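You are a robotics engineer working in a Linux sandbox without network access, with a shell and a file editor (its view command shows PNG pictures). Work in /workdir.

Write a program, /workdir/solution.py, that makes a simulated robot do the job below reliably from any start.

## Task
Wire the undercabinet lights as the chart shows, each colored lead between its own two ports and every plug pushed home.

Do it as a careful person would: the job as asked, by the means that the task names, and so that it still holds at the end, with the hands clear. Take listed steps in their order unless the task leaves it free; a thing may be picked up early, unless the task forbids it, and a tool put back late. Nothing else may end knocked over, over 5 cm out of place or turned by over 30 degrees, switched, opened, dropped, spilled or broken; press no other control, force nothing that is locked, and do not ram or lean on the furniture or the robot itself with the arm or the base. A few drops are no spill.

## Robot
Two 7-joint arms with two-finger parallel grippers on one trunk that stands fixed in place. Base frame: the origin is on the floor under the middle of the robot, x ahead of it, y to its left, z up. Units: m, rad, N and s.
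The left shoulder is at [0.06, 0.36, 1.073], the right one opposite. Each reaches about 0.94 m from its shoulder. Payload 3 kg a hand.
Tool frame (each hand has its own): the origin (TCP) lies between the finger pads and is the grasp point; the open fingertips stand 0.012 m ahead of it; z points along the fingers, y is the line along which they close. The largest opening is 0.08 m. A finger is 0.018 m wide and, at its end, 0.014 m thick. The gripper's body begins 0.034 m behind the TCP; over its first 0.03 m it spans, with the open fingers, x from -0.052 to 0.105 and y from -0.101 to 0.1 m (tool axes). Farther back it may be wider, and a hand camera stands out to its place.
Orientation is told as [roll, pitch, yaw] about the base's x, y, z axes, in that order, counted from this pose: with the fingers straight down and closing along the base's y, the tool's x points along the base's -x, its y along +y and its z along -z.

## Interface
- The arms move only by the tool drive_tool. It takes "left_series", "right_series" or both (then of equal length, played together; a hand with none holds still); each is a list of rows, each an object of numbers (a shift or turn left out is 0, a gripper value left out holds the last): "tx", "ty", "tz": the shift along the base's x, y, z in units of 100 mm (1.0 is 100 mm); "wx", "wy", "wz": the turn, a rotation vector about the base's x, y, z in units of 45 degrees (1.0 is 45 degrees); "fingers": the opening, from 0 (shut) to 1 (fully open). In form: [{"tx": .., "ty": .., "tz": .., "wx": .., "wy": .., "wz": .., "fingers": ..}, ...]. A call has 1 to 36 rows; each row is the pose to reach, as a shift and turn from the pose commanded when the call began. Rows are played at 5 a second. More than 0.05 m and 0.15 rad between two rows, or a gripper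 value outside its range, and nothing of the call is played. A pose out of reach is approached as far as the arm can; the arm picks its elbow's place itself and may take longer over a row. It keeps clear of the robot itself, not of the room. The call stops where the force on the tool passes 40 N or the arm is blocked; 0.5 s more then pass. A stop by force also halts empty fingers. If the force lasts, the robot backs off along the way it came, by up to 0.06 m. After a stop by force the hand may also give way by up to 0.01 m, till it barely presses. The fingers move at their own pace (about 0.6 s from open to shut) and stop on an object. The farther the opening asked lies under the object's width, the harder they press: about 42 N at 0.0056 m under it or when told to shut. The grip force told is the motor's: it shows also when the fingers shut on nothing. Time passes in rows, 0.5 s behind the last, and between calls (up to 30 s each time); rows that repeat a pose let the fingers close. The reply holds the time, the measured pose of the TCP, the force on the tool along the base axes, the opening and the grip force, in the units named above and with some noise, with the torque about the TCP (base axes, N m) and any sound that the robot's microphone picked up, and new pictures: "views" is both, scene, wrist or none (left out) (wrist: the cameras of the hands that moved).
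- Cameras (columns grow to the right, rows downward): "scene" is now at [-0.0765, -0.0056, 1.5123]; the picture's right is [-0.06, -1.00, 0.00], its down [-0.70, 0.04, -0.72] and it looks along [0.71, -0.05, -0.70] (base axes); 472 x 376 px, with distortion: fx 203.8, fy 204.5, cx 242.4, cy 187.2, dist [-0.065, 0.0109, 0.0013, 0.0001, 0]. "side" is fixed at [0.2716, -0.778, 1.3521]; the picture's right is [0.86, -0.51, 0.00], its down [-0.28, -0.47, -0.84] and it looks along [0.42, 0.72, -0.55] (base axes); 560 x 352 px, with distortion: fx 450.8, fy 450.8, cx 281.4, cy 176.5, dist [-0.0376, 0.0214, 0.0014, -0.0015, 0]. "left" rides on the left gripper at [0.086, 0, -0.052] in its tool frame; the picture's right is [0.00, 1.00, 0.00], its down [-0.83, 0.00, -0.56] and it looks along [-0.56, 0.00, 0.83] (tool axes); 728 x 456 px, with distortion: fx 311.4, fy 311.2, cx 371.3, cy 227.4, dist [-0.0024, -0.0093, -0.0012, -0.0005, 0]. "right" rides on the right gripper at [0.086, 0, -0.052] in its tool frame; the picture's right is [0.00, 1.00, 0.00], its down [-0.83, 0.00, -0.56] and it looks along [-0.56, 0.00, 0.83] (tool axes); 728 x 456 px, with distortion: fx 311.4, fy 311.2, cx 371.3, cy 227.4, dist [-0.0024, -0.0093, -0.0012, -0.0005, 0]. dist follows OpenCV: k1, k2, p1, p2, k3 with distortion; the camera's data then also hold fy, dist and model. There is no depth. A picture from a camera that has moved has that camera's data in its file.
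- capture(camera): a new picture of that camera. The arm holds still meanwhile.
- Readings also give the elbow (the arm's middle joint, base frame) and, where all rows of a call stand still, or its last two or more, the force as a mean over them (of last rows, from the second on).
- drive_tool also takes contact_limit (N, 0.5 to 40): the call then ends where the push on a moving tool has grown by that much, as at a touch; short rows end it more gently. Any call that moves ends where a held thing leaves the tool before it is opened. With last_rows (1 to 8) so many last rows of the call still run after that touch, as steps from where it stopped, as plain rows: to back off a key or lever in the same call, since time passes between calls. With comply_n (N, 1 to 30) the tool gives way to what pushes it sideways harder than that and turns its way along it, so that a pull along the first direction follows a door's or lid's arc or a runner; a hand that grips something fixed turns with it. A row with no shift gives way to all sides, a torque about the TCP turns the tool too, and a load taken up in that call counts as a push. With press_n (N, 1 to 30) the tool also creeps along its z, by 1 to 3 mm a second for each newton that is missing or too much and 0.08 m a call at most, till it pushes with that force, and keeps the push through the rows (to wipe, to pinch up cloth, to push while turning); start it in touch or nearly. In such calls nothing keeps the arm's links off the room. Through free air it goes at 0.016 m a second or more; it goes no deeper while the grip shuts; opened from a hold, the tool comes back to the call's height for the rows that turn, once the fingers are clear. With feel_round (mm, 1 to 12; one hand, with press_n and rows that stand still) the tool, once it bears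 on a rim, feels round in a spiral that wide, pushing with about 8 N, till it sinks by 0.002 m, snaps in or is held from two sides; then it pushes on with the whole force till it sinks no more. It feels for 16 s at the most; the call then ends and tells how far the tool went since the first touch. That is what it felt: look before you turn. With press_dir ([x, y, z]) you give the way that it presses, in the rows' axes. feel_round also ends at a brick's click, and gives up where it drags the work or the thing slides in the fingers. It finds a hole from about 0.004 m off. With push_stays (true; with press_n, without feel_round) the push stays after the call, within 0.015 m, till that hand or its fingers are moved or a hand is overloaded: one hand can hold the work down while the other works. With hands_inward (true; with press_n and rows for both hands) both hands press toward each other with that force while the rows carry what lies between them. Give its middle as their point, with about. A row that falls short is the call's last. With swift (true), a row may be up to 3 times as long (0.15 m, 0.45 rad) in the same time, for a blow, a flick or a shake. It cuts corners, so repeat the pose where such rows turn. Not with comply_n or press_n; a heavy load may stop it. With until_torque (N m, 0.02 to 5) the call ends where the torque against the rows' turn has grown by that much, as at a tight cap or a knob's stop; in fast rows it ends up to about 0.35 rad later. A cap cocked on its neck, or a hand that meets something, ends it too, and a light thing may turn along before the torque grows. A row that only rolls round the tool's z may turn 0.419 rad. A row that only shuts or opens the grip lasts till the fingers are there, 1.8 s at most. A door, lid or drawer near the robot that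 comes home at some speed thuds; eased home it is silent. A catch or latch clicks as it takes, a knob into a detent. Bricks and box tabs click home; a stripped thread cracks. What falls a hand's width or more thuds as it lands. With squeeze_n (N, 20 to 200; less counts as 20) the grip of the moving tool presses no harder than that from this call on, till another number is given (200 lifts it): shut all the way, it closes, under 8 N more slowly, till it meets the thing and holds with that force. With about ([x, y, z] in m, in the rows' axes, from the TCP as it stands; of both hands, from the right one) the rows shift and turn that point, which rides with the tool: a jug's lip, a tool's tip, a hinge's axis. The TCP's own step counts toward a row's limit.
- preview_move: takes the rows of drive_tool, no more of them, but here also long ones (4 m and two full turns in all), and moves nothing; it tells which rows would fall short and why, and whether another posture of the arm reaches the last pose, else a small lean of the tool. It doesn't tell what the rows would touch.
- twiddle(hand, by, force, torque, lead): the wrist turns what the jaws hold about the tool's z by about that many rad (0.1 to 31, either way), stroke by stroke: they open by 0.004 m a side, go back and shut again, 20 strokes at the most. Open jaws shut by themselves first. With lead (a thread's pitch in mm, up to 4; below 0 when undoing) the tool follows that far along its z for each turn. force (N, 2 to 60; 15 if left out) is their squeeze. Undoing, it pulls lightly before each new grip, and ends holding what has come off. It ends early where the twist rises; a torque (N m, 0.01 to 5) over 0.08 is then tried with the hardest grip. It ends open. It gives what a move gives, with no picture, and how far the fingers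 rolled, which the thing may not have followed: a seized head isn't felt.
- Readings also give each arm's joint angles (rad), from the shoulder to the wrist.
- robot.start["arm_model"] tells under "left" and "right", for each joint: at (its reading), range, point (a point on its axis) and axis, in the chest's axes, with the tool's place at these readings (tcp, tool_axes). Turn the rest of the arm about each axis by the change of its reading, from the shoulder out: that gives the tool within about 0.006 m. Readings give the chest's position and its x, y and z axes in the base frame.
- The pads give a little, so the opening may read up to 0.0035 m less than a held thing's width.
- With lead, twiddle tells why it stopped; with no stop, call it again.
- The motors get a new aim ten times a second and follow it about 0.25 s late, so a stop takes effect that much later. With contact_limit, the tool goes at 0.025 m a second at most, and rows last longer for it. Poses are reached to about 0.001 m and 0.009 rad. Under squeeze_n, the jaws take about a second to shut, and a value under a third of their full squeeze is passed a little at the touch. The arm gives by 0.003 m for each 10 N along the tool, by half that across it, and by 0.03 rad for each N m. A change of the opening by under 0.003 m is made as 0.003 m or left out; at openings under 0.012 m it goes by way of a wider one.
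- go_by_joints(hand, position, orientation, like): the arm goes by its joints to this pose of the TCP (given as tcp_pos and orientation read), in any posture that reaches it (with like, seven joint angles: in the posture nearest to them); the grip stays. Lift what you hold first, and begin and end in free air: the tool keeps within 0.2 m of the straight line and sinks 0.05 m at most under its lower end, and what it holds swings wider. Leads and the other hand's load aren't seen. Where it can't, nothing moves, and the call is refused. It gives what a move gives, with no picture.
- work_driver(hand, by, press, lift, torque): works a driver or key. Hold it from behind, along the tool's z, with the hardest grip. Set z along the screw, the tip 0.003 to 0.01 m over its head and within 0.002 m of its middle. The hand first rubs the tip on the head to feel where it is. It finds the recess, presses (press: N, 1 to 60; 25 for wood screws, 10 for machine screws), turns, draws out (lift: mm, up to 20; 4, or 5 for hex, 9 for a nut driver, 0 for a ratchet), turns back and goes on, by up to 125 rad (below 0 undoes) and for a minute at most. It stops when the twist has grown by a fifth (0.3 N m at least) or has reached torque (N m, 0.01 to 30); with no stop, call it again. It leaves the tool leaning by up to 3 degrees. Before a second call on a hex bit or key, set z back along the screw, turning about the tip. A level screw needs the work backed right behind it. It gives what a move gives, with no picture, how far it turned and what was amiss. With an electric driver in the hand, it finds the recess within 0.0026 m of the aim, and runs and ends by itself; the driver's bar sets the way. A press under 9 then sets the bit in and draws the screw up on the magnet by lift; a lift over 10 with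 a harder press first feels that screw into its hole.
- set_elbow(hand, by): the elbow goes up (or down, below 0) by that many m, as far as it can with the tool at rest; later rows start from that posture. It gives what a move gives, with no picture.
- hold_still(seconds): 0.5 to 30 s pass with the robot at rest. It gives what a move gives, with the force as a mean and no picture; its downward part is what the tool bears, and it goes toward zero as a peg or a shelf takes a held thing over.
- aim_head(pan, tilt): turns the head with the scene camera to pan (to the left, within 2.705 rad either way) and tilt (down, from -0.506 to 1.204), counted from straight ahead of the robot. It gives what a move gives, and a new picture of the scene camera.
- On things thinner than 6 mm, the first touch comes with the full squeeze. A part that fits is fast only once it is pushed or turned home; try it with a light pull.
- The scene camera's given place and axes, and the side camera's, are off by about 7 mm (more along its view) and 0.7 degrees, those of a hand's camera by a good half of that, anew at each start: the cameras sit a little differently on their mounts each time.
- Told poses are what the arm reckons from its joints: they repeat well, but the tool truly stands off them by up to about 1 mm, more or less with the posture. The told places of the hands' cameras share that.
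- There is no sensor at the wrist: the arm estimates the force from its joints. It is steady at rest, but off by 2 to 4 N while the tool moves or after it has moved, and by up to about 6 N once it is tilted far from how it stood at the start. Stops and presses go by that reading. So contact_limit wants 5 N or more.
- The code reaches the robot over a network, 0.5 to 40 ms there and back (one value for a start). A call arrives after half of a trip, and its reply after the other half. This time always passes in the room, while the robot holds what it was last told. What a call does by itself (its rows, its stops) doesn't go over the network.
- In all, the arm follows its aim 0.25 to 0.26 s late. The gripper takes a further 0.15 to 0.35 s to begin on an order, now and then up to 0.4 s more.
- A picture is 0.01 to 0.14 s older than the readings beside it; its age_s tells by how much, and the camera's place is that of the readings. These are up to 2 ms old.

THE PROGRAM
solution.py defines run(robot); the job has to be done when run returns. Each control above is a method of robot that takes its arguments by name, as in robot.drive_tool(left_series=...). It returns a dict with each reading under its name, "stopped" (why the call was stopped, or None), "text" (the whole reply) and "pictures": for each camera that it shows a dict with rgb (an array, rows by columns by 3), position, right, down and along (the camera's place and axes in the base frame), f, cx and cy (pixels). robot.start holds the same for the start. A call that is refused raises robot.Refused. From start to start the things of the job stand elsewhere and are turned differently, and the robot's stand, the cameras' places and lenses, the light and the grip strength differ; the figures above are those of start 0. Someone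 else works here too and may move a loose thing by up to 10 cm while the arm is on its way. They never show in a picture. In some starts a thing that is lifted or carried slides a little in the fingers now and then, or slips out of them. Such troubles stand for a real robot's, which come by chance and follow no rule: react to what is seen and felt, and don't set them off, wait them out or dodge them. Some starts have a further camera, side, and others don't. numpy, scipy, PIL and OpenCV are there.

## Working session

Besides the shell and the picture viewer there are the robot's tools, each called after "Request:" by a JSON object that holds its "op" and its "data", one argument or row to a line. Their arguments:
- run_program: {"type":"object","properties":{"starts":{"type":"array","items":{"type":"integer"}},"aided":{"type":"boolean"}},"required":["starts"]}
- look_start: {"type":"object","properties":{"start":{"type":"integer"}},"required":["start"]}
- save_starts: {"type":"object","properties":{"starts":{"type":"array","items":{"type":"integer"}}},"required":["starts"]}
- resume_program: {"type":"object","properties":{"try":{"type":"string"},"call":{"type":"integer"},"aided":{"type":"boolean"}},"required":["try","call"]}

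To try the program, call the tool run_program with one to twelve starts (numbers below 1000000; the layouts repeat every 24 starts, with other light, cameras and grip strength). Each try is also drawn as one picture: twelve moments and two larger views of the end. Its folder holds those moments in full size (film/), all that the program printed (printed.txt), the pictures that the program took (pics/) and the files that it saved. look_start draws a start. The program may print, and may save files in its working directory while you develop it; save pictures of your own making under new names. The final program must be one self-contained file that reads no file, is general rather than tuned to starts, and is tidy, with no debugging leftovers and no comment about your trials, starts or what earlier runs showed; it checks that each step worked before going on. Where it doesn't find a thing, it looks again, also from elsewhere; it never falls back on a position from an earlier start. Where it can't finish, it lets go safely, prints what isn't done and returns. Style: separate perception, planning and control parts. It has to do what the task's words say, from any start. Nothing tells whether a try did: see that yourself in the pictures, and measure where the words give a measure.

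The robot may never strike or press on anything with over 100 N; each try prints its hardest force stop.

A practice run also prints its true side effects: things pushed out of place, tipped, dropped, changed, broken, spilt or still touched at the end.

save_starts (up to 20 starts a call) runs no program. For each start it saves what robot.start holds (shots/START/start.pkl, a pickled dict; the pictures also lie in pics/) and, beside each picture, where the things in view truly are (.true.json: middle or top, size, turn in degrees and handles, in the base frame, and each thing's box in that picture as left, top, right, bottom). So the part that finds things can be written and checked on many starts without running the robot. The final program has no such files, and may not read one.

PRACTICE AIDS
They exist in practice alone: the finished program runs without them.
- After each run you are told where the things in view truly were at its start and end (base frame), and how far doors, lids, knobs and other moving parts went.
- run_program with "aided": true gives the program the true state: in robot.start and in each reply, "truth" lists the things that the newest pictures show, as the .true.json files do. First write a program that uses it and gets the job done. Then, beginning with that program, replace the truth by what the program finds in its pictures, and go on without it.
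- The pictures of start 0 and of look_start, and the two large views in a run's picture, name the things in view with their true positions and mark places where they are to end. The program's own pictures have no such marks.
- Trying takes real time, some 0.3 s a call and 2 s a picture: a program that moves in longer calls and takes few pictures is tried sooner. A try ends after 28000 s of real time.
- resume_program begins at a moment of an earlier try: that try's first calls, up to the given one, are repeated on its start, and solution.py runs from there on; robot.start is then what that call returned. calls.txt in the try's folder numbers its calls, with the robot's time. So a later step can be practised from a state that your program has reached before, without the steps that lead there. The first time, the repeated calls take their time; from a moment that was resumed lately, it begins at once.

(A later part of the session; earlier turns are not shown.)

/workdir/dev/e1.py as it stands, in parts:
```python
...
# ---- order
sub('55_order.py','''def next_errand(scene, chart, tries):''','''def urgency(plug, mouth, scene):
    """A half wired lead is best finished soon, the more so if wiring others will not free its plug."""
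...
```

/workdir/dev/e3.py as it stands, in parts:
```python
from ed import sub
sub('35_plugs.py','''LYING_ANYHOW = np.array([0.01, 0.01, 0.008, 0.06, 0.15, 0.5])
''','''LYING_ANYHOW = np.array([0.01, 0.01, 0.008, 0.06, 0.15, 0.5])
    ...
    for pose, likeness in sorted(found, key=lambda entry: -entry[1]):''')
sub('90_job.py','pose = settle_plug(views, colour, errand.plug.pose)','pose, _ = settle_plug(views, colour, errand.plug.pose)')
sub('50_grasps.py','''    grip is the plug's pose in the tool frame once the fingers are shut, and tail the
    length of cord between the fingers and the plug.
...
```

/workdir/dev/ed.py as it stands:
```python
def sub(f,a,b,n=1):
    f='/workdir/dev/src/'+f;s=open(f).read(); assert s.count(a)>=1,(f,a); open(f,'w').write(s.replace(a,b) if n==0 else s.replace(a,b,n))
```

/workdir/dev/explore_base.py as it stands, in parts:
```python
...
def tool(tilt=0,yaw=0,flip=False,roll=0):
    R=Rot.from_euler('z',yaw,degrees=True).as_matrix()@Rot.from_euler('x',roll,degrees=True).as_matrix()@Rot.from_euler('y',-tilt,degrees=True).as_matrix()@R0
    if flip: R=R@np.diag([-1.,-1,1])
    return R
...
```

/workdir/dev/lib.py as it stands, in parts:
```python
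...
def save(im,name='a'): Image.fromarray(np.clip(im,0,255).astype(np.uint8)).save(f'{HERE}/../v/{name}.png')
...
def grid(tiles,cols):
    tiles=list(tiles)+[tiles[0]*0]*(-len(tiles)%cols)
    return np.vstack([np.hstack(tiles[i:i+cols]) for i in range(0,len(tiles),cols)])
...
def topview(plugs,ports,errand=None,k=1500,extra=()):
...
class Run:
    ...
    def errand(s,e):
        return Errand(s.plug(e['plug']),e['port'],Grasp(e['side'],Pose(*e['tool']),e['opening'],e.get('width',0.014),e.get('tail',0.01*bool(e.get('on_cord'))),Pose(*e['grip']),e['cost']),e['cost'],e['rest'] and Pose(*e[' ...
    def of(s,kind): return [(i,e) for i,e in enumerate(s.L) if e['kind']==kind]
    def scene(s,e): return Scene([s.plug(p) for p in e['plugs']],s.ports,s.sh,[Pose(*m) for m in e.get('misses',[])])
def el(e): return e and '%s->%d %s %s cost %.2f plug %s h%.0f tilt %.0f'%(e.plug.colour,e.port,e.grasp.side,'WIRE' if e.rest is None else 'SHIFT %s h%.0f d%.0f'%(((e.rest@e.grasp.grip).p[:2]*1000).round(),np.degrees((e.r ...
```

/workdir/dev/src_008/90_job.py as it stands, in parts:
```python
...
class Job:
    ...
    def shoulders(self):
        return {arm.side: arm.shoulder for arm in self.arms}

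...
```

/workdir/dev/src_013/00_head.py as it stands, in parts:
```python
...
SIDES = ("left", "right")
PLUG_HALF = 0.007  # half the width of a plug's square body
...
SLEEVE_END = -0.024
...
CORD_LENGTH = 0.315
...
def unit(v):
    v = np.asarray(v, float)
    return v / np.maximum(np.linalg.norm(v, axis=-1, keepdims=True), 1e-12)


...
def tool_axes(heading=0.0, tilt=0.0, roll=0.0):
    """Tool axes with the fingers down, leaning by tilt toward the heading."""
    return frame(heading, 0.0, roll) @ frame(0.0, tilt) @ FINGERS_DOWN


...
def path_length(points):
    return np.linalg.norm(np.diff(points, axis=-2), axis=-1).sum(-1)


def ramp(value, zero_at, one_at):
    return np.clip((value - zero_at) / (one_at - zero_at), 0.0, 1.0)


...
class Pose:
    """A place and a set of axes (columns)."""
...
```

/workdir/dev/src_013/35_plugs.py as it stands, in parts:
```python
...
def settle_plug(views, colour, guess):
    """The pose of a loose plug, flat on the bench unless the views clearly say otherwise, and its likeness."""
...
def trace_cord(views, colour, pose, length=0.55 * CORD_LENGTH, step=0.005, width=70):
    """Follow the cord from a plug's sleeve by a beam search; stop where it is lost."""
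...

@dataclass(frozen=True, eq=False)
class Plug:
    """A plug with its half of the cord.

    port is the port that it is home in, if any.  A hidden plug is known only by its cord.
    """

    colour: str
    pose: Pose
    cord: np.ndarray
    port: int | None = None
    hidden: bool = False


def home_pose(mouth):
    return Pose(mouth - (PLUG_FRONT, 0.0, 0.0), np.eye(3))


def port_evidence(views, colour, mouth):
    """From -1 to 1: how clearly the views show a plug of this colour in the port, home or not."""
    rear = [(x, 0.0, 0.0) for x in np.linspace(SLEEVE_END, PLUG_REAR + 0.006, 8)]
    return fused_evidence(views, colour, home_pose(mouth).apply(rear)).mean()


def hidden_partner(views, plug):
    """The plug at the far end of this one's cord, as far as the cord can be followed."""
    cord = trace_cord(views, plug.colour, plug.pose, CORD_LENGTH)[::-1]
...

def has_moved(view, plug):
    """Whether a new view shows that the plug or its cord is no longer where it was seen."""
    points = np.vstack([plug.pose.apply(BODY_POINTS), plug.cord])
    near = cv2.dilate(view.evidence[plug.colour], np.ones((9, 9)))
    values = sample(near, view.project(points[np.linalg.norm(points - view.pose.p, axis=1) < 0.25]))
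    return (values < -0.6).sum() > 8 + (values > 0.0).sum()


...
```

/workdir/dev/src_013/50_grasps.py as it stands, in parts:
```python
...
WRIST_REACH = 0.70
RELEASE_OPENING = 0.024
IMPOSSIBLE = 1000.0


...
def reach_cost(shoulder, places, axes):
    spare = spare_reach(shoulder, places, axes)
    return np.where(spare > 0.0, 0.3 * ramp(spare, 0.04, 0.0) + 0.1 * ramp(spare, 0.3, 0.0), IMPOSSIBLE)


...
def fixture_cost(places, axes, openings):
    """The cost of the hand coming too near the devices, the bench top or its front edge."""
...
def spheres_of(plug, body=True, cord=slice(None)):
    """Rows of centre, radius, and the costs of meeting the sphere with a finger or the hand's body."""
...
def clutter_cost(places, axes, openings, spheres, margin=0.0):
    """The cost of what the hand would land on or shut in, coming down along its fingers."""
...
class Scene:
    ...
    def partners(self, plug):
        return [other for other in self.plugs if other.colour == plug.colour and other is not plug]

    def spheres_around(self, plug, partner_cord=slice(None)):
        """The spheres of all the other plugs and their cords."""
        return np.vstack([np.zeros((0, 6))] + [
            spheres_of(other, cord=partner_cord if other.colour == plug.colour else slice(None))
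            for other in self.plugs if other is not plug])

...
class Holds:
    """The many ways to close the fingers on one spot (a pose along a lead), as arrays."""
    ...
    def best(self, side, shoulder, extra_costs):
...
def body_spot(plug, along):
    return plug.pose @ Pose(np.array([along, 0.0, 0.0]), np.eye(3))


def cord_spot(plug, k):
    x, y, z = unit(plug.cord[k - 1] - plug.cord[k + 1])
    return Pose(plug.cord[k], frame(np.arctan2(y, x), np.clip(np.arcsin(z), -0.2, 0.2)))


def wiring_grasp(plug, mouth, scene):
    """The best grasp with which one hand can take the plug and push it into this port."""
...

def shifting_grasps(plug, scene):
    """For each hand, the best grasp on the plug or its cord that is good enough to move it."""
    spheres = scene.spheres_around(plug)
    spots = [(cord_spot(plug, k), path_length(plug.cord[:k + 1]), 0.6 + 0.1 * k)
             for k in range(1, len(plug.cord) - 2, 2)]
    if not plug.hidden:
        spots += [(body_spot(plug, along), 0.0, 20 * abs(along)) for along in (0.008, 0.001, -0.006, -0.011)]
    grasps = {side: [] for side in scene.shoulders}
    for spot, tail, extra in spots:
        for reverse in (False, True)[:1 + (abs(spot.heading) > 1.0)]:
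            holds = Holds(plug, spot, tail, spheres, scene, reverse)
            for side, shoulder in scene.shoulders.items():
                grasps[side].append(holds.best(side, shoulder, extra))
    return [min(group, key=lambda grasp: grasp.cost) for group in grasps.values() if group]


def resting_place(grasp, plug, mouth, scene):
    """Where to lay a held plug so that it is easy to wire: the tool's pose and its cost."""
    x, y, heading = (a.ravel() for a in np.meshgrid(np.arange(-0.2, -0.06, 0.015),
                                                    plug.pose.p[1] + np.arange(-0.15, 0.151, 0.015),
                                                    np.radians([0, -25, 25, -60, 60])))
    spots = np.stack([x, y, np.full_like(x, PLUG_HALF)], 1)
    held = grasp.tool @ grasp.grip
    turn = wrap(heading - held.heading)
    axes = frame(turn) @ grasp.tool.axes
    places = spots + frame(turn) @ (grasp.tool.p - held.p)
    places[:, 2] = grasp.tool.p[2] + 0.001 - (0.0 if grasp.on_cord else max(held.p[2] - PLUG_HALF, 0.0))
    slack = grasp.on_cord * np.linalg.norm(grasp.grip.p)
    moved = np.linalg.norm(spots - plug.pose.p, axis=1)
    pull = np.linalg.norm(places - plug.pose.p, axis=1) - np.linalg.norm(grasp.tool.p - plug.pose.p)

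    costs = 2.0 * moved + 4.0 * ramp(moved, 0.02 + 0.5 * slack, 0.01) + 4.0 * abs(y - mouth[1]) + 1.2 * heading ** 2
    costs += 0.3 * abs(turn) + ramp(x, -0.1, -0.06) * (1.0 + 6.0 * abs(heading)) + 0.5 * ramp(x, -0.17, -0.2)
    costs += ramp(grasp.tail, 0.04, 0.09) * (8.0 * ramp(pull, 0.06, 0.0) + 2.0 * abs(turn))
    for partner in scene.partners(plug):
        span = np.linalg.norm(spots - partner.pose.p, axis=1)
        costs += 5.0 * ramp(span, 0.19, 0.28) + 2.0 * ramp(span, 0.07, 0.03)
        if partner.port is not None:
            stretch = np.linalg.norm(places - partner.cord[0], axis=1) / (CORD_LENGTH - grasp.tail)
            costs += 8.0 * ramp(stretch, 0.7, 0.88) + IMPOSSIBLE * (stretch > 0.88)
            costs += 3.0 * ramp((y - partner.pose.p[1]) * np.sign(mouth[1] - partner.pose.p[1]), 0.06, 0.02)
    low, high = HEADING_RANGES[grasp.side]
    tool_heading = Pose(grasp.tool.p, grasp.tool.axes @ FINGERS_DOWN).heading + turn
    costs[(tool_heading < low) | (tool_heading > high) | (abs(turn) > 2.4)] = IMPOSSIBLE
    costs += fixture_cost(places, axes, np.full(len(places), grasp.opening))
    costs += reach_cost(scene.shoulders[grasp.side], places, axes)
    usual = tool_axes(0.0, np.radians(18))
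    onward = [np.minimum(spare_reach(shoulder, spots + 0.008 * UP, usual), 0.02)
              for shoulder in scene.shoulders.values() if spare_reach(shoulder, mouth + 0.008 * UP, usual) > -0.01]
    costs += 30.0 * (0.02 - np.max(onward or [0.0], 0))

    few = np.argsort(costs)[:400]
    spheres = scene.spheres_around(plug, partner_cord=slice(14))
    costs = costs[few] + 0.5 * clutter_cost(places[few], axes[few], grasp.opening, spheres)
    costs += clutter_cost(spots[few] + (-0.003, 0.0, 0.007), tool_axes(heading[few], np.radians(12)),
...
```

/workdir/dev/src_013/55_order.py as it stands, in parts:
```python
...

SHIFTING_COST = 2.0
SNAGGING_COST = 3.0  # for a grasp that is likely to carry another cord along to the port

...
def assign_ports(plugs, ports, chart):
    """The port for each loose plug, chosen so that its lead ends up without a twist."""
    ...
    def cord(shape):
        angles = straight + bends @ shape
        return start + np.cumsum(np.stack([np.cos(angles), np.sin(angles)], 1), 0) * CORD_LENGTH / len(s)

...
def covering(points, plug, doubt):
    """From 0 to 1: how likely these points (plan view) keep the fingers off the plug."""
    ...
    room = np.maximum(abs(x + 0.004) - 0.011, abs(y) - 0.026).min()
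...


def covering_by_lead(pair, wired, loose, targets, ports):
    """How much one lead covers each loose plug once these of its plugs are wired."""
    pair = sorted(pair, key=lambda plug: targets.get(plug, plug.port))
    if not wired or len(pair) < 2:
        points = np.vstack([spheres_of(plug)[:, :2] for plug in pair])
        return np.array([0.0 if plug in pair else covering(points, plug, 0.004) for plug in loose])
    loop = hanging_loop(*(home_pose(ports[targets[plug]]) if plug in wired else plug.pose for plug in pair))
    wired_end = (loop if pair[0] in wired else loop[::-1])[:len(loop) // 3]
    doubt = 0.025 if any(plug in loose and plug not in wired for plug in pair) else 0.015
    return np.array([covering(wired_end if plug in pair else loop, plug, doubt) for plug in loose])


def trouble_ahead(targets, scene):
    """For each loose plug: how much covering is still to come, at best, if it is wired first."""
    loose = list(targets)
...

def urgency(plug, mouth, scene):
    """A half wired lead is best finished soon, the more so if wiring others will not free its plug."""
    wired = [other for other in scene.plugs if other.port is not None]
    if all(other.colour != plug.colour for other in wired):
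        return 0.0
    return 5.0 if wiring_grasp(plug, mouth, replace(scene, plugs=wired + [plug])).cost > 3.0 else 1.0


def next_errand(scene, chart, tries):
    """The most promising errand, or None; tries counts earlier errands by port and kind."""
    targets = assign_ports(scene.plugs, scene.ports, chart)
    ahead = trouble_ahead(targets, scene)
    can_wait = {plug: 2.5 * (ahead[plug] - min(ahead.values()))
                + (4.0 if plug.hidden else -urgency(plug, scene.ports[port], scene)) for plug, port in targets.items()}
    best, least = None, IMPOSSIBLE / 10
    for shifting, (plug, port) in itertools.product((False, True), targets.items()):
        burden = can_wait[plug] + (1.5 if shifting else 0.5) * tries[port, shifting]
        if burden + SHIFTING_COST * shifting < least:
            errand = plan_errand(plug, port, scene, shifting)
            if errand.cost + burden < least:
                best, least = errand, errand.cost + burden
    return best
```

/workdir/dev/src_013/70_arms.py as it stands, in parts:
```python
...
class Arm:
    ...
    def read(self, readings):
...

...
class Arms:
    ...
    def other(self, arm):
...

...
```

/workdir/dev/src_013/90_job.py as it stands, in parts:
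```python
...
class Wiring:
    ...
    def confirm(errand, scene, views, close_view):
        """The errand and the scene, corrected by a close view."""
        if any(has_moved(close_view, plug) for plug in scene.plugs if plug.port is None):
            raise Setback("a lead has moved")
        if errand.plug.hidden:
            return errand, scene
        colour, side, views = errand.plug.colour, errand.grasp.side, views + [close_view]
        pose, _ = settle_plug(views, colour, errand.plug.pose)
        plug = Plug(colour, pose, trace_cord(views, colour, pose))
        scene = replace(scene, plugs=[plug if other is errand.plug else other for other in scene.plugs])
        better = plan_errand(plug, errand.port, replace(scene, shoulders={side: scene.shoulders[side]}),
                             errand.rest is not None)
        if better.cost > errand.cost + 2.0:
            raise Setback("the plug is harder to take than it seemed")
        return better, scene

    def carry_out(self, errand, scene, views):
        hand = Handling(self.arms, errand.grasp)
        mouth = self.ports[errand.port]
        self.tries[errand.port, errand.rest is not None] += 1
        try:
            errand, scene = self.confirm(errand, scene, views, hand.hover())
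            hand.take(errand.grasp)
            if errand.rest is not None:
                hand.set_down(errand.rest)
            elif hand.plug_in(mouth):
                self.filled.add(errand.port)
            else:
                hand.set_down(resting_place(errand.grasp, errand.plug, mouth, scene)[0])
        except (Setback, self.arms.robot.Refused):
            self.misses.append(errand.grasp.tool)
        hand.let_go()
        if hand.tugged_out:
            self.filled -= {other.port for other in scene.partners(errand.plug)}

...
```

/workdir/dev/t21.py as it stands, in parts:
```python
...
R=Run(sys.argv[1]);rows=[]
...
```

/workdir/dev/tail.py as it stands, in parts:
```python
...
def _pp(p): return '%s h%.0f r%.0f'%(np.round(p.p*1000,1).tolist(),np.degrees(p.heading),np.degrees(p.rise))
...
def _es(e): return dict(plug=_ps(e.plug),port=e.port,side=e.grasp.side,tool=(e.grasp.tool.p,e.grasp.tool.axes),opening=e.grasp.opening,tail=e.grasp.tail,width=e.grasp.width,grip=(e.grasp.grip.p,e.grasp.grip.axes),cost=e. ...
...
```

View /workdir/v/a.png

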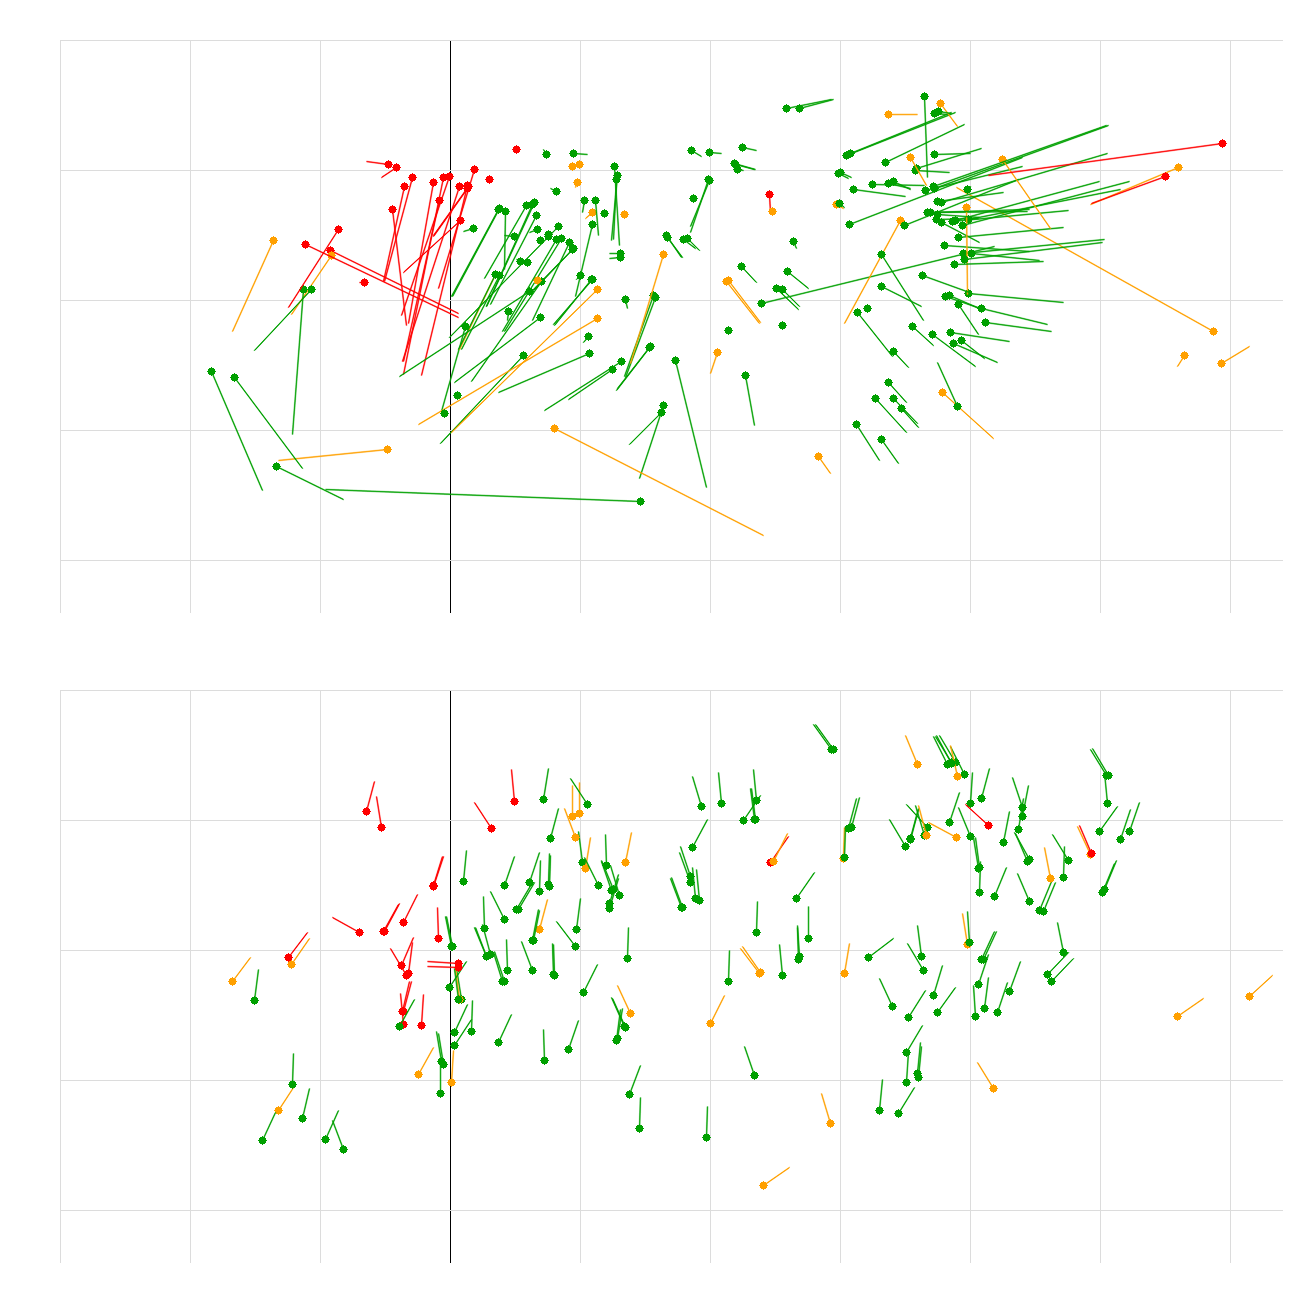

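```bash
cd /workdir/dev; cat tail.py; cat build.sh ov.sh t35.py t21.py
```

```text
# ---- development logging ----
import pickle as _pk, time as _tm, traceback as _tb
_L=[];_N=[0];_T=[0.0];_f=open('log.txt','w');_JOB=[None];_TR=[None]
def _log(*a):
    _f.write(' '.join(str(np.round(x,4).tolist()) if isinstance(x,(np.ndarray,float)) else str(x) for x in a)+'\n');_f.flush()
class _Robot:
    def __init__(s,r): s.r=r;s.start=r.start;s.Refused=r.Refused
    def __getattr__(s,n):
        def call(**k):
            rep=getattr(s.r,n)(**k);_N[0]+=1;_T[0]=rep.get('time_s',_T[0])
            if rep.get('truth'): _TR[0]=rep['truth']
            o={a:b for a,b in k.items() if not a.endswith('_series')}
            x=[l for l in rep['text'].split('\n') if any(w in l for w in('heard','short','felt','feel','note'))]
            sd=[a[:-7] for a in k if a.endswith('_series')]
            _log('  #%d'%_N[0],n,'t',_T[0],[(a[0],len(k[a+'_series'])) for a in sd],o or '',*[(np.array(rep[a+'_tcp_pos']).tolist(),np.round(rep[a+'_wrist_force']).tolist(),rep[a+'_gripper_width']) for a in sd if len(sd)==1],rep.get('stopped') or '',x or '')
            return rep
        return call
def _pp(p): return '%s h%.0f r%.0f'%(np.round(p.p*1000,1).tolist(),np.degrees(p.heading),np.degrees(p.rise))
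def _vs(v): return dict(p=v.pose.p,axes=v.pose.axes,told=v.told,opening=v.opening,mount=(v.mount.p,v.mount.axes))
def _ps(p): return (p.colour,p.pose.p,p.pose.axes,p.cord,p.port,p.hidden)
def _es(e): return dict(plug=_ps(e.plug),port=e.port,side=e.grasp.side,tool=(e.grasp.tool.p,e.grasp.tool.axes),opening=e.grasp.opening,tail=e.grasp.tail,width=e.grasp.width,grip=(e.grasp.grip.p,e.grasp.grip.axes),cost=e.cost,rest=e.rest and (e.rest.p,e.rest.axes))
def _el(e): return '%s->%d %s %s cost %.2f plug %s open %.0f tilt %.0f tw %.0f grip %s'%(e.plug.colour,e.port,e.grasp.side,'WIRE' if e.rest is None else 'SHIFT '+_pp(e.rest@e.grasp.grip),e.cost,_pp(e.plug.pose),e.grasp.opening*1000,np.degrees(np.arcsin(e.grasp.grip.axes[2,0])),np.degrees(wrap((e.grasp.tool@e.grasp.grip).heading-e.plug.pose.heading)),np.round(e.grasp.grip.p*1000,1).tolist())
def _wrap(o,n,after):
    f=o[n] if isinstance(o,dict) else getattr(o,n)
    def g(*a,**k):
        t=_tm.process_time()
        try: r=f(*a,**k)
        except (Setback,Trouble) as e:
            _log('!!',n,type(e).__name__,e);raise
        after(r,_tm.process_time()-t,*a);return r
    o.__setitem__(n,g) if isinstance(o,dict) else setattr(o,n,g)
def _rec(kind,**k):
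    _L.append(dict(kind=kind,call=_N[0],t=_T[0],truth=_TR[0],**k))
def _a_view(r,t,v,pic,*a): v.told=(tuple(pic['position']),tuple(pic['along']),_N[0])
_wrap(View,'__init__',_a_view)
def _a_cal(r,t,j,*a): _log('calibrated',t,*[(a.side,np.round(a.mount.p*1000,1).tolist(),np.round(a.bench.p*1000,1).tolist(),float(round(np.degrees(a.bench.heading),2))) for a in j.arms])
_wrap(Setup,'find_bench',_a_cal);_wrap(Setup,'find_ports',_a_cal);_wrap(Setup,'read_chart',lambda *a:0)
def _a_ports(r,t,j):
    _log('ports',r[0][:,1],r[0][0,2],''.join(c[0] if c!='black' else 'k' for c in r[1]));_rec('setup',ports=r[0],chart=r[1],arms={a.side:(a.mount.p,a.mount.axes,a.bench.p,a.bench.axes) for a in j.arms})
_wrap(Setup,'ports_and_chart',_a_ports)
def _a_survey(r,t,j):
    e,scene,views=r;plugs=scene.plugs;_log('SURVEY',sum(x['kind']=='survey' for x in _L),'cpu %.1f'%t,'views',len(views),'plugs',len(plugs),[p.colour for p in plugs if p.hidden] or '','filled',sorted(j.filled),e and _el(e));_rec('survey',views=[_vs(v) for v in views],plugs=[_ps(p) for p in plugs],errand=e and _es(e),filled=set(j.filled),tries=dict(j.tries),misses=[(m.p,m.axes) for m in j.misses])
_wrap(Wiring,'survey',_a_survey)
def _a_look(r,t,j,places):
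    if places is INSPECTION:
        _rec('inspect',views=[_vs(v) for v in r]);_log('INSPECT',(1000*standing_out(r,j.ports)).round(1).tolist())
_wrap(Wiring,'look_from',_a_look)
def _a_hover(r,t,h): _rec('hover',view=_vs(r))
_wrap(Handling,'hover',_a_hover)
def _a_conf(r,t,*a): _log(' confirm cpu %.1f'%t,_el(r[0]));_rec('confirm',errand=_es(r[0]))
_wrap(Wiring,'confirm',_a_conf);Wiring.confirm=staticmethod(Wiring.confirm)
_wrap(Handling,'take',lambda r,t,h,e:_rec('take',tool=(h.arm.pose.p,h.arm.pose.axes),grip=(h.grip.p,h.grip.axes)))
def _a_line(r,t,h,m): _rec('line',view=_vs(r),tool=(h.arm.pose.p,h.arm.pose.axes),grip=(h.grip.p,h.grip.axes),side=h.arm.side)
_wrap(Handling,'line_up',_a_line);_wrap(globals(),'pin_height_error',lambda r,*a:abs(r)>0.0015 and _log(' PIN %.1f'%(1000*r)))
def _a_push(r,t,h,m): _log(' PUSH','ok' if r else 'FAILED',_pp(h.plug_pose));_rec('push',ok=r,tool=(h.arm.pose.p,h.arm.pose.axes))
_wrap(Handling,'push_home',_a_push);_wrap(Handling,'set_down',lambda *a:0);_wrap(Handling,'withdraw',lambda r,*a:r or _log(' STUCK'));_wrap(Handling,'let_go',lambda r,t,h,*a:h.tugged_out and _log(' POPPED'))
_run=run
def run(robot):
    try: _run(_Robot(robot))
    except Exception: _log(_tb.format_exc());print(_tb.format_exc()[-600:])
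    _log('END',_T[0]);_pk.dump(_L,open('log.pkl','wb'))
#!/bin/bash
cd /workdir
if [ "$1" = final ]; then cat dev/src/*.py > solution.py; else cat dev/src/*.py dev/tail.py $2 > solution.py; fi
python3 -m py_compile solution.py && wc -l solution.py; rm -rf __pycache__
#!/bin/bash
# compact overview of runs
for d in "$@"; do echo "== $d"; grep -v '^  #' $d/log.txt | grep -v ^SURVEY | python3 -c "
import sys,re
o=[]
for l in sys.stdin:
    m=re.match(r' confirm cpu \S+ (\w+)->(\d+) (\w)\w+ (WIRE|SHIFT).*cost (\S+).*tilt (\S+) tw (\S+)',l)
    if m: o.append('%s%s%s%s:%.1f'%(m[1][:3],m[2],m[3],'' if m[4]=='WIRE' else '/S',float(m[5])))
    elif l.startswith(' PUSH ok'): o[-1]+='+'
    elif l.startswith('ports'): o.append('ports '+' '.join(l.split()[-2:]))
    elif l.startswith('calibrated'): pass
    else: o.append('<'+l.strip()[:110]+'>')
print(' '.join(o))"; echo "   feel: $(grep -c press_n $d/log.txt) thud: $(grep -c thud $d/log.txt) hidden: $(grep ^SURVEY $d/log.txt | grep -c "\['") wide: $(grep ^SURVEY $d/log.txt | grep -vc 'views 4')"; done
from lib import *
tiles=[]
for a in sys.argv[1:]:
    name,k=a.split(':');R=Run(name);i,e=R.of('survey')[int(k)];sc=R.scene(e);sc=replace(sc,misses=[])
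    O=R.errand(e['errand']);p=min(sc.plugs,key=lambda p:np.linalg.norm(p.pose.p-O.plug.pose.p))
    t=time.time();E=plan_errand(p,O.port,sc,True);t=time.time()-t
    print(a,el(E),'graspcost %.1f tail %.0f pull %.0f'%(E.grasp.cost,E.grasp.tail*1000,1000*(np.linalg.norm(E.rest.p-p.pose.p)-np.linalg.norm(E.grasp.tool.p-p.pose.p))),'wire %.1f'%plan_errand(p,O.port,sc,False).cost,'%.1fs'%t)
    tv=topview(sc.plugs,R.ports,E,1600,extra=[np.array([E.grasp.tool.p,E.rest.p])]);c=int((0.5-E.plug.pose.p[1])*1600);c=np.clip(c,280,1320)
    tiles.append(cv2.resize(tv[:500,c-280:c+280],(420,375),interpolation=cv2.INTER_AREA))
save(grid(tiles,4))
from lib import *
R=Run(sys.argv[1]);rows=[]
for n in map(int,sys.argv[2:]):
    i,e=R.of('survey')[n];V=[R.view(v) for v in e['views']];t=time.time()
    P=find_plugs(V,R.ports,R.chart,e['filled']);t1=time.time()
    sc=replace(R.scene(e),plugs=P);E=next_errand(sc,R.chart,Counter(e.get('tries',{})))
    print(n,len(P),[p.colour for p in P if p.hidden],el(E),'%.1f %.1f'%(t1-t,time.time()-t1))
    rows.append(topview(P,R.ports,E,800))
save(grid(rows,2))
```

```bash
cd /workdir/dev; cat > /tmp/e.py <<'EOF'
from ed import sub
f='50_grasps.py'
s=open('src/'+f).read()
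a=s.index('def shifting_grasps');b=s.index('def resting_place')
sub(f,s[a:b],'''def moving_grasps(plug, spot, tail, spheres, scene, extra_cost):
    """Each hand's best grasp at a spot; where the lead runs along the row, either way round."""
    ways = [Holds(plug, spot, tail, spheres, scene, reverse) for reverse in (False, True)[:1 + (abs(spot.heading) > 1)]]
    return [holds.best(side, shoulder, extra_cost) for holds in ways for side, shoulder in scene.shoulders.items()]


def shifting_grasps(plug, scene):
    """Grasps on the plug, or on its cord so close by that the plug goes along with the hand."""
    spheres = scene.spheres_around(plug)
    spots = [(cord_spot(plug, k), tail, 0.6 + 20 * tail) for k, tail in cord_stations(plug) if tail < LONG_TAIL]
    if not plug.hidden:
        spots += [(body_spot(plug, along), 0.0, 20 * abs(along)) for along in (0.008, 0.001, -0.006, -0.011)]
    return [grasp for spot, tail, extra in spots for grasp in moving_grasps(plug, spot, tail, spheres, scene, extra)]


def towing_grasps(plug, scene):
    """Grasps far along the cord, on either half of it, from which the plug can only trail behind."""
    ends = [plug, *scene.partners(plug)]
    others = np.vstack([spheres_of(other, cord=slice(0 if other in ends else None)) for other in scene.plugs])
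    own = np.vstack([spheres_of(end, body=False) for end in ends])
    grasps = []
    for end in ends:
        for k, run in cord_stations(end):
            if run >= LONG_TAIL:
                spot, tail = cord_spot(end, k), run if end is plug else CORD_LENGTH - run
                spheres = np.vstack([others, own[np.linalg.norm(own[:, :3] - spot.p, axis=1) > 0.025]])
                grasps += moving_grasps(plug, spot, tail, spheres, scene, 6.0 * tail)
    return grasps


def stretch_cost(places, grasp, plug, scene):
    """The cost of the hand going so far that the cord tightens against a wired partner."""
    spans = [np.linalg.norm(places - other.cord[0], axis=1) for other in scene.partners(plug) if other.port is not None]
    stretch = sum(spans) / (CORD_LENGTH - grasp.tail)
    return 8.0 * ramp(stretch, 0.7, 0.88) + IMPOSSIBLE * (stretch > 0.88)


def towing_place(grasp, plug, mouth, scene):
    """Where to draw a cord so that its plug trails out into the open: the tool's pose and its cost."""
    places = np.array(list(itertools.product(np.arange(-0.215, -0.06, 0.015),
                                             grasp.tool.p[1] + np.arange(-0.3, 0.301, 0.02), [grasp.tool.p[2] + 0.015])))
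    axes = np.tile(grasp.tool.axes, (len(places), 1, 1))
    trail, length = (plug.pose.p - places) * (1.0, 1.0, 0.0), grasp.tail - SLEEVE_END
    spots = np.c_[(places + length * unit(trail))[:, :2], np.full(len(places), 2 * PLUG_HALF)]
    drawn = np.linalg.norm(trail, axis=1) - length
    costs = 20.0 * ramp(drawn, 0.06, -0.03) + 4.0 * abs(spots[:, 1] - mouth[1]) + 4.0 * ramp(spots[:, 0], -0.12, -0.04)
    costs += stretch_cost(places, grasp, plug, scene) + reach_cost(scene.shoulders[grasp.side], places, axes)
    costs += fixture_cost(places, axes, np.full(len(places), grasp.opening))

    few = np.argsort(costs)[:60]
    spheres = scene.spheres_around(plug, partner_cord=slice(14))
    costs = costs[few] + 0.5 * clutter_cost(places[few], axes[few], grasp.opening, spheres)
    costs += 0.5 * clutter_cost(spots[few], tool_axes(np.arctan2(trail[few, 1], trail[few, 0])), 0.027, spheres, 0.02)
    return Pose(places[few[costs.argmin()]], grasp.tool.axes), costs.min()


''')
sub(f,'''    pull = np.linalg.norm(places - plug.pose.p, axis=1) - np.linalg.norm(grasp.tool.p - plug.pose.p)
''','')
sub(f,'''    costs += ramp(grasp.tail, 0.04, 0.09) * (8.0 * ramp(pull, 0.06, 0.0) + 2.0 * abs(turn))
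''','''    pull = np.linalg.norm(places - plug.pose.p, axis=1) - np.linalg.norm(grasp.tool.p - plug.pose.p)
    costs += ramp(grasp.tail, 0.04, 0.09) * (8.0 * ramp(pull, 0.06, 0.0) + 2.0 * abs(turn))
''')
sub(f,'''            stretch = np.linalg.norm(places - partner.cord[0], axis=1) / (CORD_LENGTH - grasp.tail)
            costs += 8.0 * ramp(stretch, 0.7, 0.88) + IMPOSSIBLE * (stretch > 0.88)
''','')
sub(f,'''    costs += reach_cost(scene.shoulders[grasp.side], places, axes)
    usual''','''    costs += stretch_cost(places, grasp, plug, scene) + reach_cost(scene.shoulders[grasp.side], places, axes)
    usual''')
sub(f,'''def cord_spot(plug, k):''','''def cord_stations(plug):
    """Every other point of the plug's cord: its number, and the length of cord up to it."""
    return [(k, path_length(plug.cord[:k + 1])) for k in range(1, len(plug.cord) - 2, 2)]


def cord_spot(plug, k):''')
sub(f,'''RELEASE_OPENING = 0.024
''','''RELEASE_OPENING = 0.024
LONG_TAIL = 0.07  # with more cord than this between them, a plug no longer follows the fingers' moves
''')
f='55_order.py'
s=open('src/'+f).read()
sub(f,'''SHIFTING_COST = 2.0
''','''WIRE, SHIFT, TOW = "wire", "shift", "tow"
BASE_COSTS = {WIRE: 0.0, SHIFT: 2.0, TOW: 4.0}
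REPEAT_COSTS = {WIRE: 0.5, SHIFT: 1.5, TOW: 1.0}
''')
a=s.index('@dataclass(frozen=True, eq=False)\nclass Errand');b=s.index('def urgency')
sub(f,s[a:b],'''@dataclass(frozen=True, eq=False)
class Errand:
    """Wire a plug to its port, or only shift or tow it to a better place, where the tool is at rest."""

    kind: str
    plug: Plug
    port: int
    grasp: Grasp | None = None
    cost: float = IMPOSSIBLE
    rest: Pose | None = None


def plan_errand(kind, plug, port, scene):
    mouth, errands = scene.ports[port], [Errand(kind, plug, port)]
    if kind != WIRE:
        grasps, place = (shifting_grasps, resting_place) if kind == SHIFT else (towing_grasps, towing_place)
        for grasp in sorted(grasps(plug, scene), key=lambda grasp: grasp.cost)[:3 if kind == SHIFT else 12]:
            rest, cost = place(grasp, plug, mouth, scene)
            errands.append(Errand(kind, plug, port, grasp, BASE_COSTS[kind] + grasp.cost + 0.3 * cost, rest))
    elif not plug.hidden:
        grasp = wiring_grasp(plug, mouth, scene)
        errands.append(Errand(kind, plug, port, grasp, grasp.cost + SNAGGING_COST * ramp(grasp.cost, 4.5, 6.0)))
    return min(errands, key=lambda errand: errand.cost)


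''')
sub(f,'''    for shifting, (plug, port) in itertools.product((False, True), targets.items()):
        burden = can_wait[plug] + (1.5 if shifting else 0.5) * tries[port, shifting]
        if burden + SHIFTING_COST * shifting < least:
            errand = plan_errand(plug, port, scene, shifting)
''','''    for kind, (plug, port) in itertools.product((WIRE, SHIFT, TOW), targets.items()):
        burden = can_wait[plug] + REPEAT_COSTS[kind] * tries[port, kind]
        if burden + BASE_COSTS[kind] < least:
            errand = plan_errand(kind, plug, port, scene)
''')
sub(f,'''    wired_end = (loop if pair[0] in wired else loop[::-1])[:len(loop) // 3]
    doubt = 0.025 if any(plug in loose and plug not in wired for plug in pair) else 0.015
    return np.array([covering(wired_end if plug in pair else loop, plug, doubt) for plug in loose])
''','''    doubt = 0.025 if any(plug in loose and plug not in wired for plug in pair) else 0.015
    left, right = (ports[targets.get(plug, plug.port), 1] for plug in pair)
    inward = {pair[0]: pair[0].pose.p[1] - right, pair[1]: left - pair[1].pose.p[1]}
    return np.array([ramp(inward[plug], 0.025, -0.005) if plug in pair else covering(loop, plug, doubt)
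                     for plug in loose])
''')
sub(f,'''    """How much one lead covers each loose plug once these of its plugs are wired."""
''','''    """How much one lead covers each loose plug once these of its plugs are wired.

    A lead curls up, so its own second plug ends under the cord unless it lies well inward of the first one's port.
    """
''')
f='90_job.py'
s=open('src/'+f).read()
a=s.index('        if errand.plug.hidden:\n            return errand, scene');b=s.index('        if better.cost')
sub(f,s[a:b],'''        side, views = errand.grasp.side, views + [close_view]
        plugs = {plug: seen_again(plug, views) if plug.colour == errand.plug.colour else plug for plug in scene.plugs}
        scene = replace(scene, plugs=list(plugs.values()))
        better = plan_errand(errand.kind, plugs[errand.plug], errand.port,
                             replace(scene, shoulders={side: scene.shoulders[side]}))
''')
sub(f,'self.tries[errand.port, errand.rest is not None] += 1','self.tries[errand.port, errand.kind] += 1')
sub(f,'''            if errand.rest is not None:
''','''            if errand.kind != WIRE:
''')
sub('35_plugs.py','''def has_moved(view, plug):''','''def seen_again(plug, views):
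    """The plug and its cord as these views show them, starting from where they were."""
    if plug.hidden:
        return plug
    pose = settle_plug(views, plug.colour, plug.pose)[0] if plug.port is None else plug.pose
    return replace(plug, pose=pose, cord=trace_cord(views, plug.colour, pose))


def has_moved(view, plug):''')
EOF
python /tmp/e.py 2>&1 | tail -3 || true; PYTHONPATH=. python -c "print(1)"; cat ed.py
```

```text
  File "/tmp/e.py", line 1, in <module>
    from ed import sub
ModuleNotFoundError: No module named 'ed'
1
def sub(f,a,b,n=1):
    f='/workdir/dev/src/'+f;s=open(f).read(); assert s.count(a)>=1,(f,a); open(f,'w').write(s.replace(a,b) if n==0 else s.replace(a,b,n))
```

```bash
cd /workdir/dev; PYTHONPATH=. python /tmp/e.py; python - <<'EOF'
from ed import sub
sub('55_order.py','''        grasps, place = (shifting_grasps, resting_place) if kind == SHIFT else (towing_grasps, towing_place)
        for grasp in sorted(grasps(plug, scene), key=lambda grasp: grasp.cost)[:3 if kind == SHIFT else 12]:
            rest, cost = place(grasp, plug, mouth, scene)
''','''        find_grasps, find_place, count = ((shifting_grasps, resting_place, 1) if kind == SHIFT
                                          else (towing_grasps, towing_place, 10))
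        for grasp in best_of_each_hand(find_grasps(plug, scene), count):
            rest, cost = find_place(grasp, plug, mouth, scene)
''')
sub('55_order.py','''def plan_errand(''','''def best_of_each_hand(grasps, count):
    usable = sorted((grasp for grasp in grasps if grasp.cost < IMPOSSIBLE), key=lambda grasp: grasp.cost)
    return [grasp for side in SIDES for grasp in [grasp for grasp in usable if grasp.side == side][:count]]


def plan_errand(''')
import re
s=open('lib.py').read()
s=s.replace("return Errand(s.plug(e['plug'])","return Errand(e.get('kind') or (WIRE if e['rest'] is None else SHIFT),s.plug(e['plug'])")
s=s.replace("'WIRE' if e.rest is None else 'SHIFT %s h%.0f d%.0f'%(","'WIRE' if e.rest is None else e.kind.upper()+' %s h%.0f d%.0f'%(")
s+='''
def tries_of(e): return Counter({(p,k if isinstance(k,str) else SHIFT if k else WIRE):n for (p,k),n in e.get('tries',{}).items()})
'''
open('lib.py','w').write(s)
s=open('tail.py').read()
s=s.replace("def _es(e): return dict(","def _es(e): return dict(kind=e.kind,").replace("'WIRE' if e.rest is None else 'SHIFT '+_pp(e.rest@e.grasp.grip)","'WIRE' if e.rest is None else 'SHIFT '+_pp(e.rest@e.grasp.grip) if e.kind==SHIFT else 'TOW tail %.0f from %s to %s'%(1000*e.grasp.tail,(e.grasp.tool.p*1000).round(),(e.rest.p*1000).round())")
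open('tail.py','w').write(s)
s=open('ov.sh').read()
s=s.replace("(WIRE|SHIFT)","(WIRE|SHIFT|TOW)").replace("else '/S'","else '/'+m[4][0]")
open('ov.sh','w').write(s)
s=open('t21.py').read().replace("Counter(e.get('tries',{}))","tries_of(e)");open('t21.py','w').write(s)
EOF
cat > t44.py <<'EOF'
from lib import *
tiles=[]
for a in sys.argv[1:]:
    name,k,port=a.split(':');port=int(port);R=Run(name.replace('_','_start'));i,e=R.of('survey')[int(k)];sc=replace(R.scene(e),misses=[])
    p=[p for p,q in assign_ports(sc.plugs,R.ports,R.chart).items() if q==port][0]
    t=time.time();E=plan_errand(TOW,p,port,sc);t=time.time()-t
    if not E.grasp: print(a,'none');continue
    print(a,E.grasp.side,'tow %.1f graspcost %.1f tail %.0f drawn %.0f'%(E.cost,E.grasp.cost,E.grasp.tail*1000,1000*(np.linalg.norm((E.rest.p-p.pose.p)[:2])-E.grasp.tail-.024)),'wire %.1f shift %.1f'%(plan_errand(WIRE,p,port,sc).cost,plan_errand(SHIFT,p,port,sc).cost),'%.1fs'%t)
    tv=topview(sc.plugs,R.ports,E,1200,extra=[np.array([E.grasp.tool.p,E.rest.p,p.pose.p])]);c=int((0.5-(E.plug.pose.p[1]+E.rest.p[1])/2)*1200);c=np.clip(c,300,900)
    tv=cv2.resize(tv[:390,c-300:c+300],(440,286),interpolation=cv2.INTER_AREA);cv2.putText(tv,a,(5,280),0,0.5,(255,255,255),1);tiles.append(tv)
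save(grid(tiles,4))
EOF
python t44.py 013_1020:{10,15,18,23}:5 013_1019:{12,16}:1 013_1018:14:3 013_1018:{10,11}:5 013_1017:14:0 012_23:5:0 012_19:12:0 012_1:13:4 011_17:12:0 011_15:5:1 011_16:5:7
```

```text
013_1020:10:5 right tow 5.7 graspcost 1.7 tail 85 drawn 197 wire 1000.0 shift 9.3 0.4s
013_1020:15:5 right tow 6.6 graspcost 2.1 tail 150 drawn 185 wire 10.6 shift 10.2 0.3s
013_1020:18:5 right tow 4.6 graspcost 0.5 tail 75 drawn 175 wire 1000.0 shift 3.6 0.3s
013_1020:23:5 right tow 7.1 graspcost 2.4 tail 160 drawn 63 wire 1000.0 shift 1000.0 0.2s
013_1019:12:1 left tow 8.6 graspcost 4.0 tail 115 drawn 98 wire 9.6 shift 8.6 0.3s
013_1019:16:1 left tow 10.7 graspcost 6.5 tail 75 drawn 229 wire 1000.0 shift 9.8 0.3s
013_1018:14:3 left tow 11.4 graspcost 6.7 tail 85 drawn 82 wire 1000.0 shift 10.1 0.2s
013_1018:10:5 left tow 5.4 graspcost 1.2 tail 75 drawn 282 wire 9.5 shift 4.6 0.3s
013_1018:11:5 right tow 4.7 graspcost 0.5 tail 75 drawn 201 wire 9.6 shift 4.9 0.3s
013_1017:14:0 left tow 12.8 graspcost 1.5 tail 240 drawn -165 wire 10.0 shift 7.5 0.3s
012_23:5:0 left tow 9.7 graspcost 4.0 tail 95 drawn 68 wire 9.5 shift 8.5 0.2s
012_19:12:0 left tow 5.3 graspcost 0.6 tail 75 drawn 101 wire 9.3 shift 6.5 0.3s
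012_1:13:4 right tow 7.8 graspcost 1.1 tail 105 drawn 71 wire 9.6 shift 5.1 0.3s
011_17:12:0 right tow 8.2 graspcost 0.8 tail 95 drawn 60 wire 10.6 shift 9.0 0.3s
011_15:5:1 left tow 5.3 graspcost 0.9 tail 145 drawn 92 wire 9.5 shift 8.5 0.2s
011_16:5:7 left tow 11.5 graspcost 6.5 tail 75 drawn 57 wire 9.5 shift 3.1 0.2s
```

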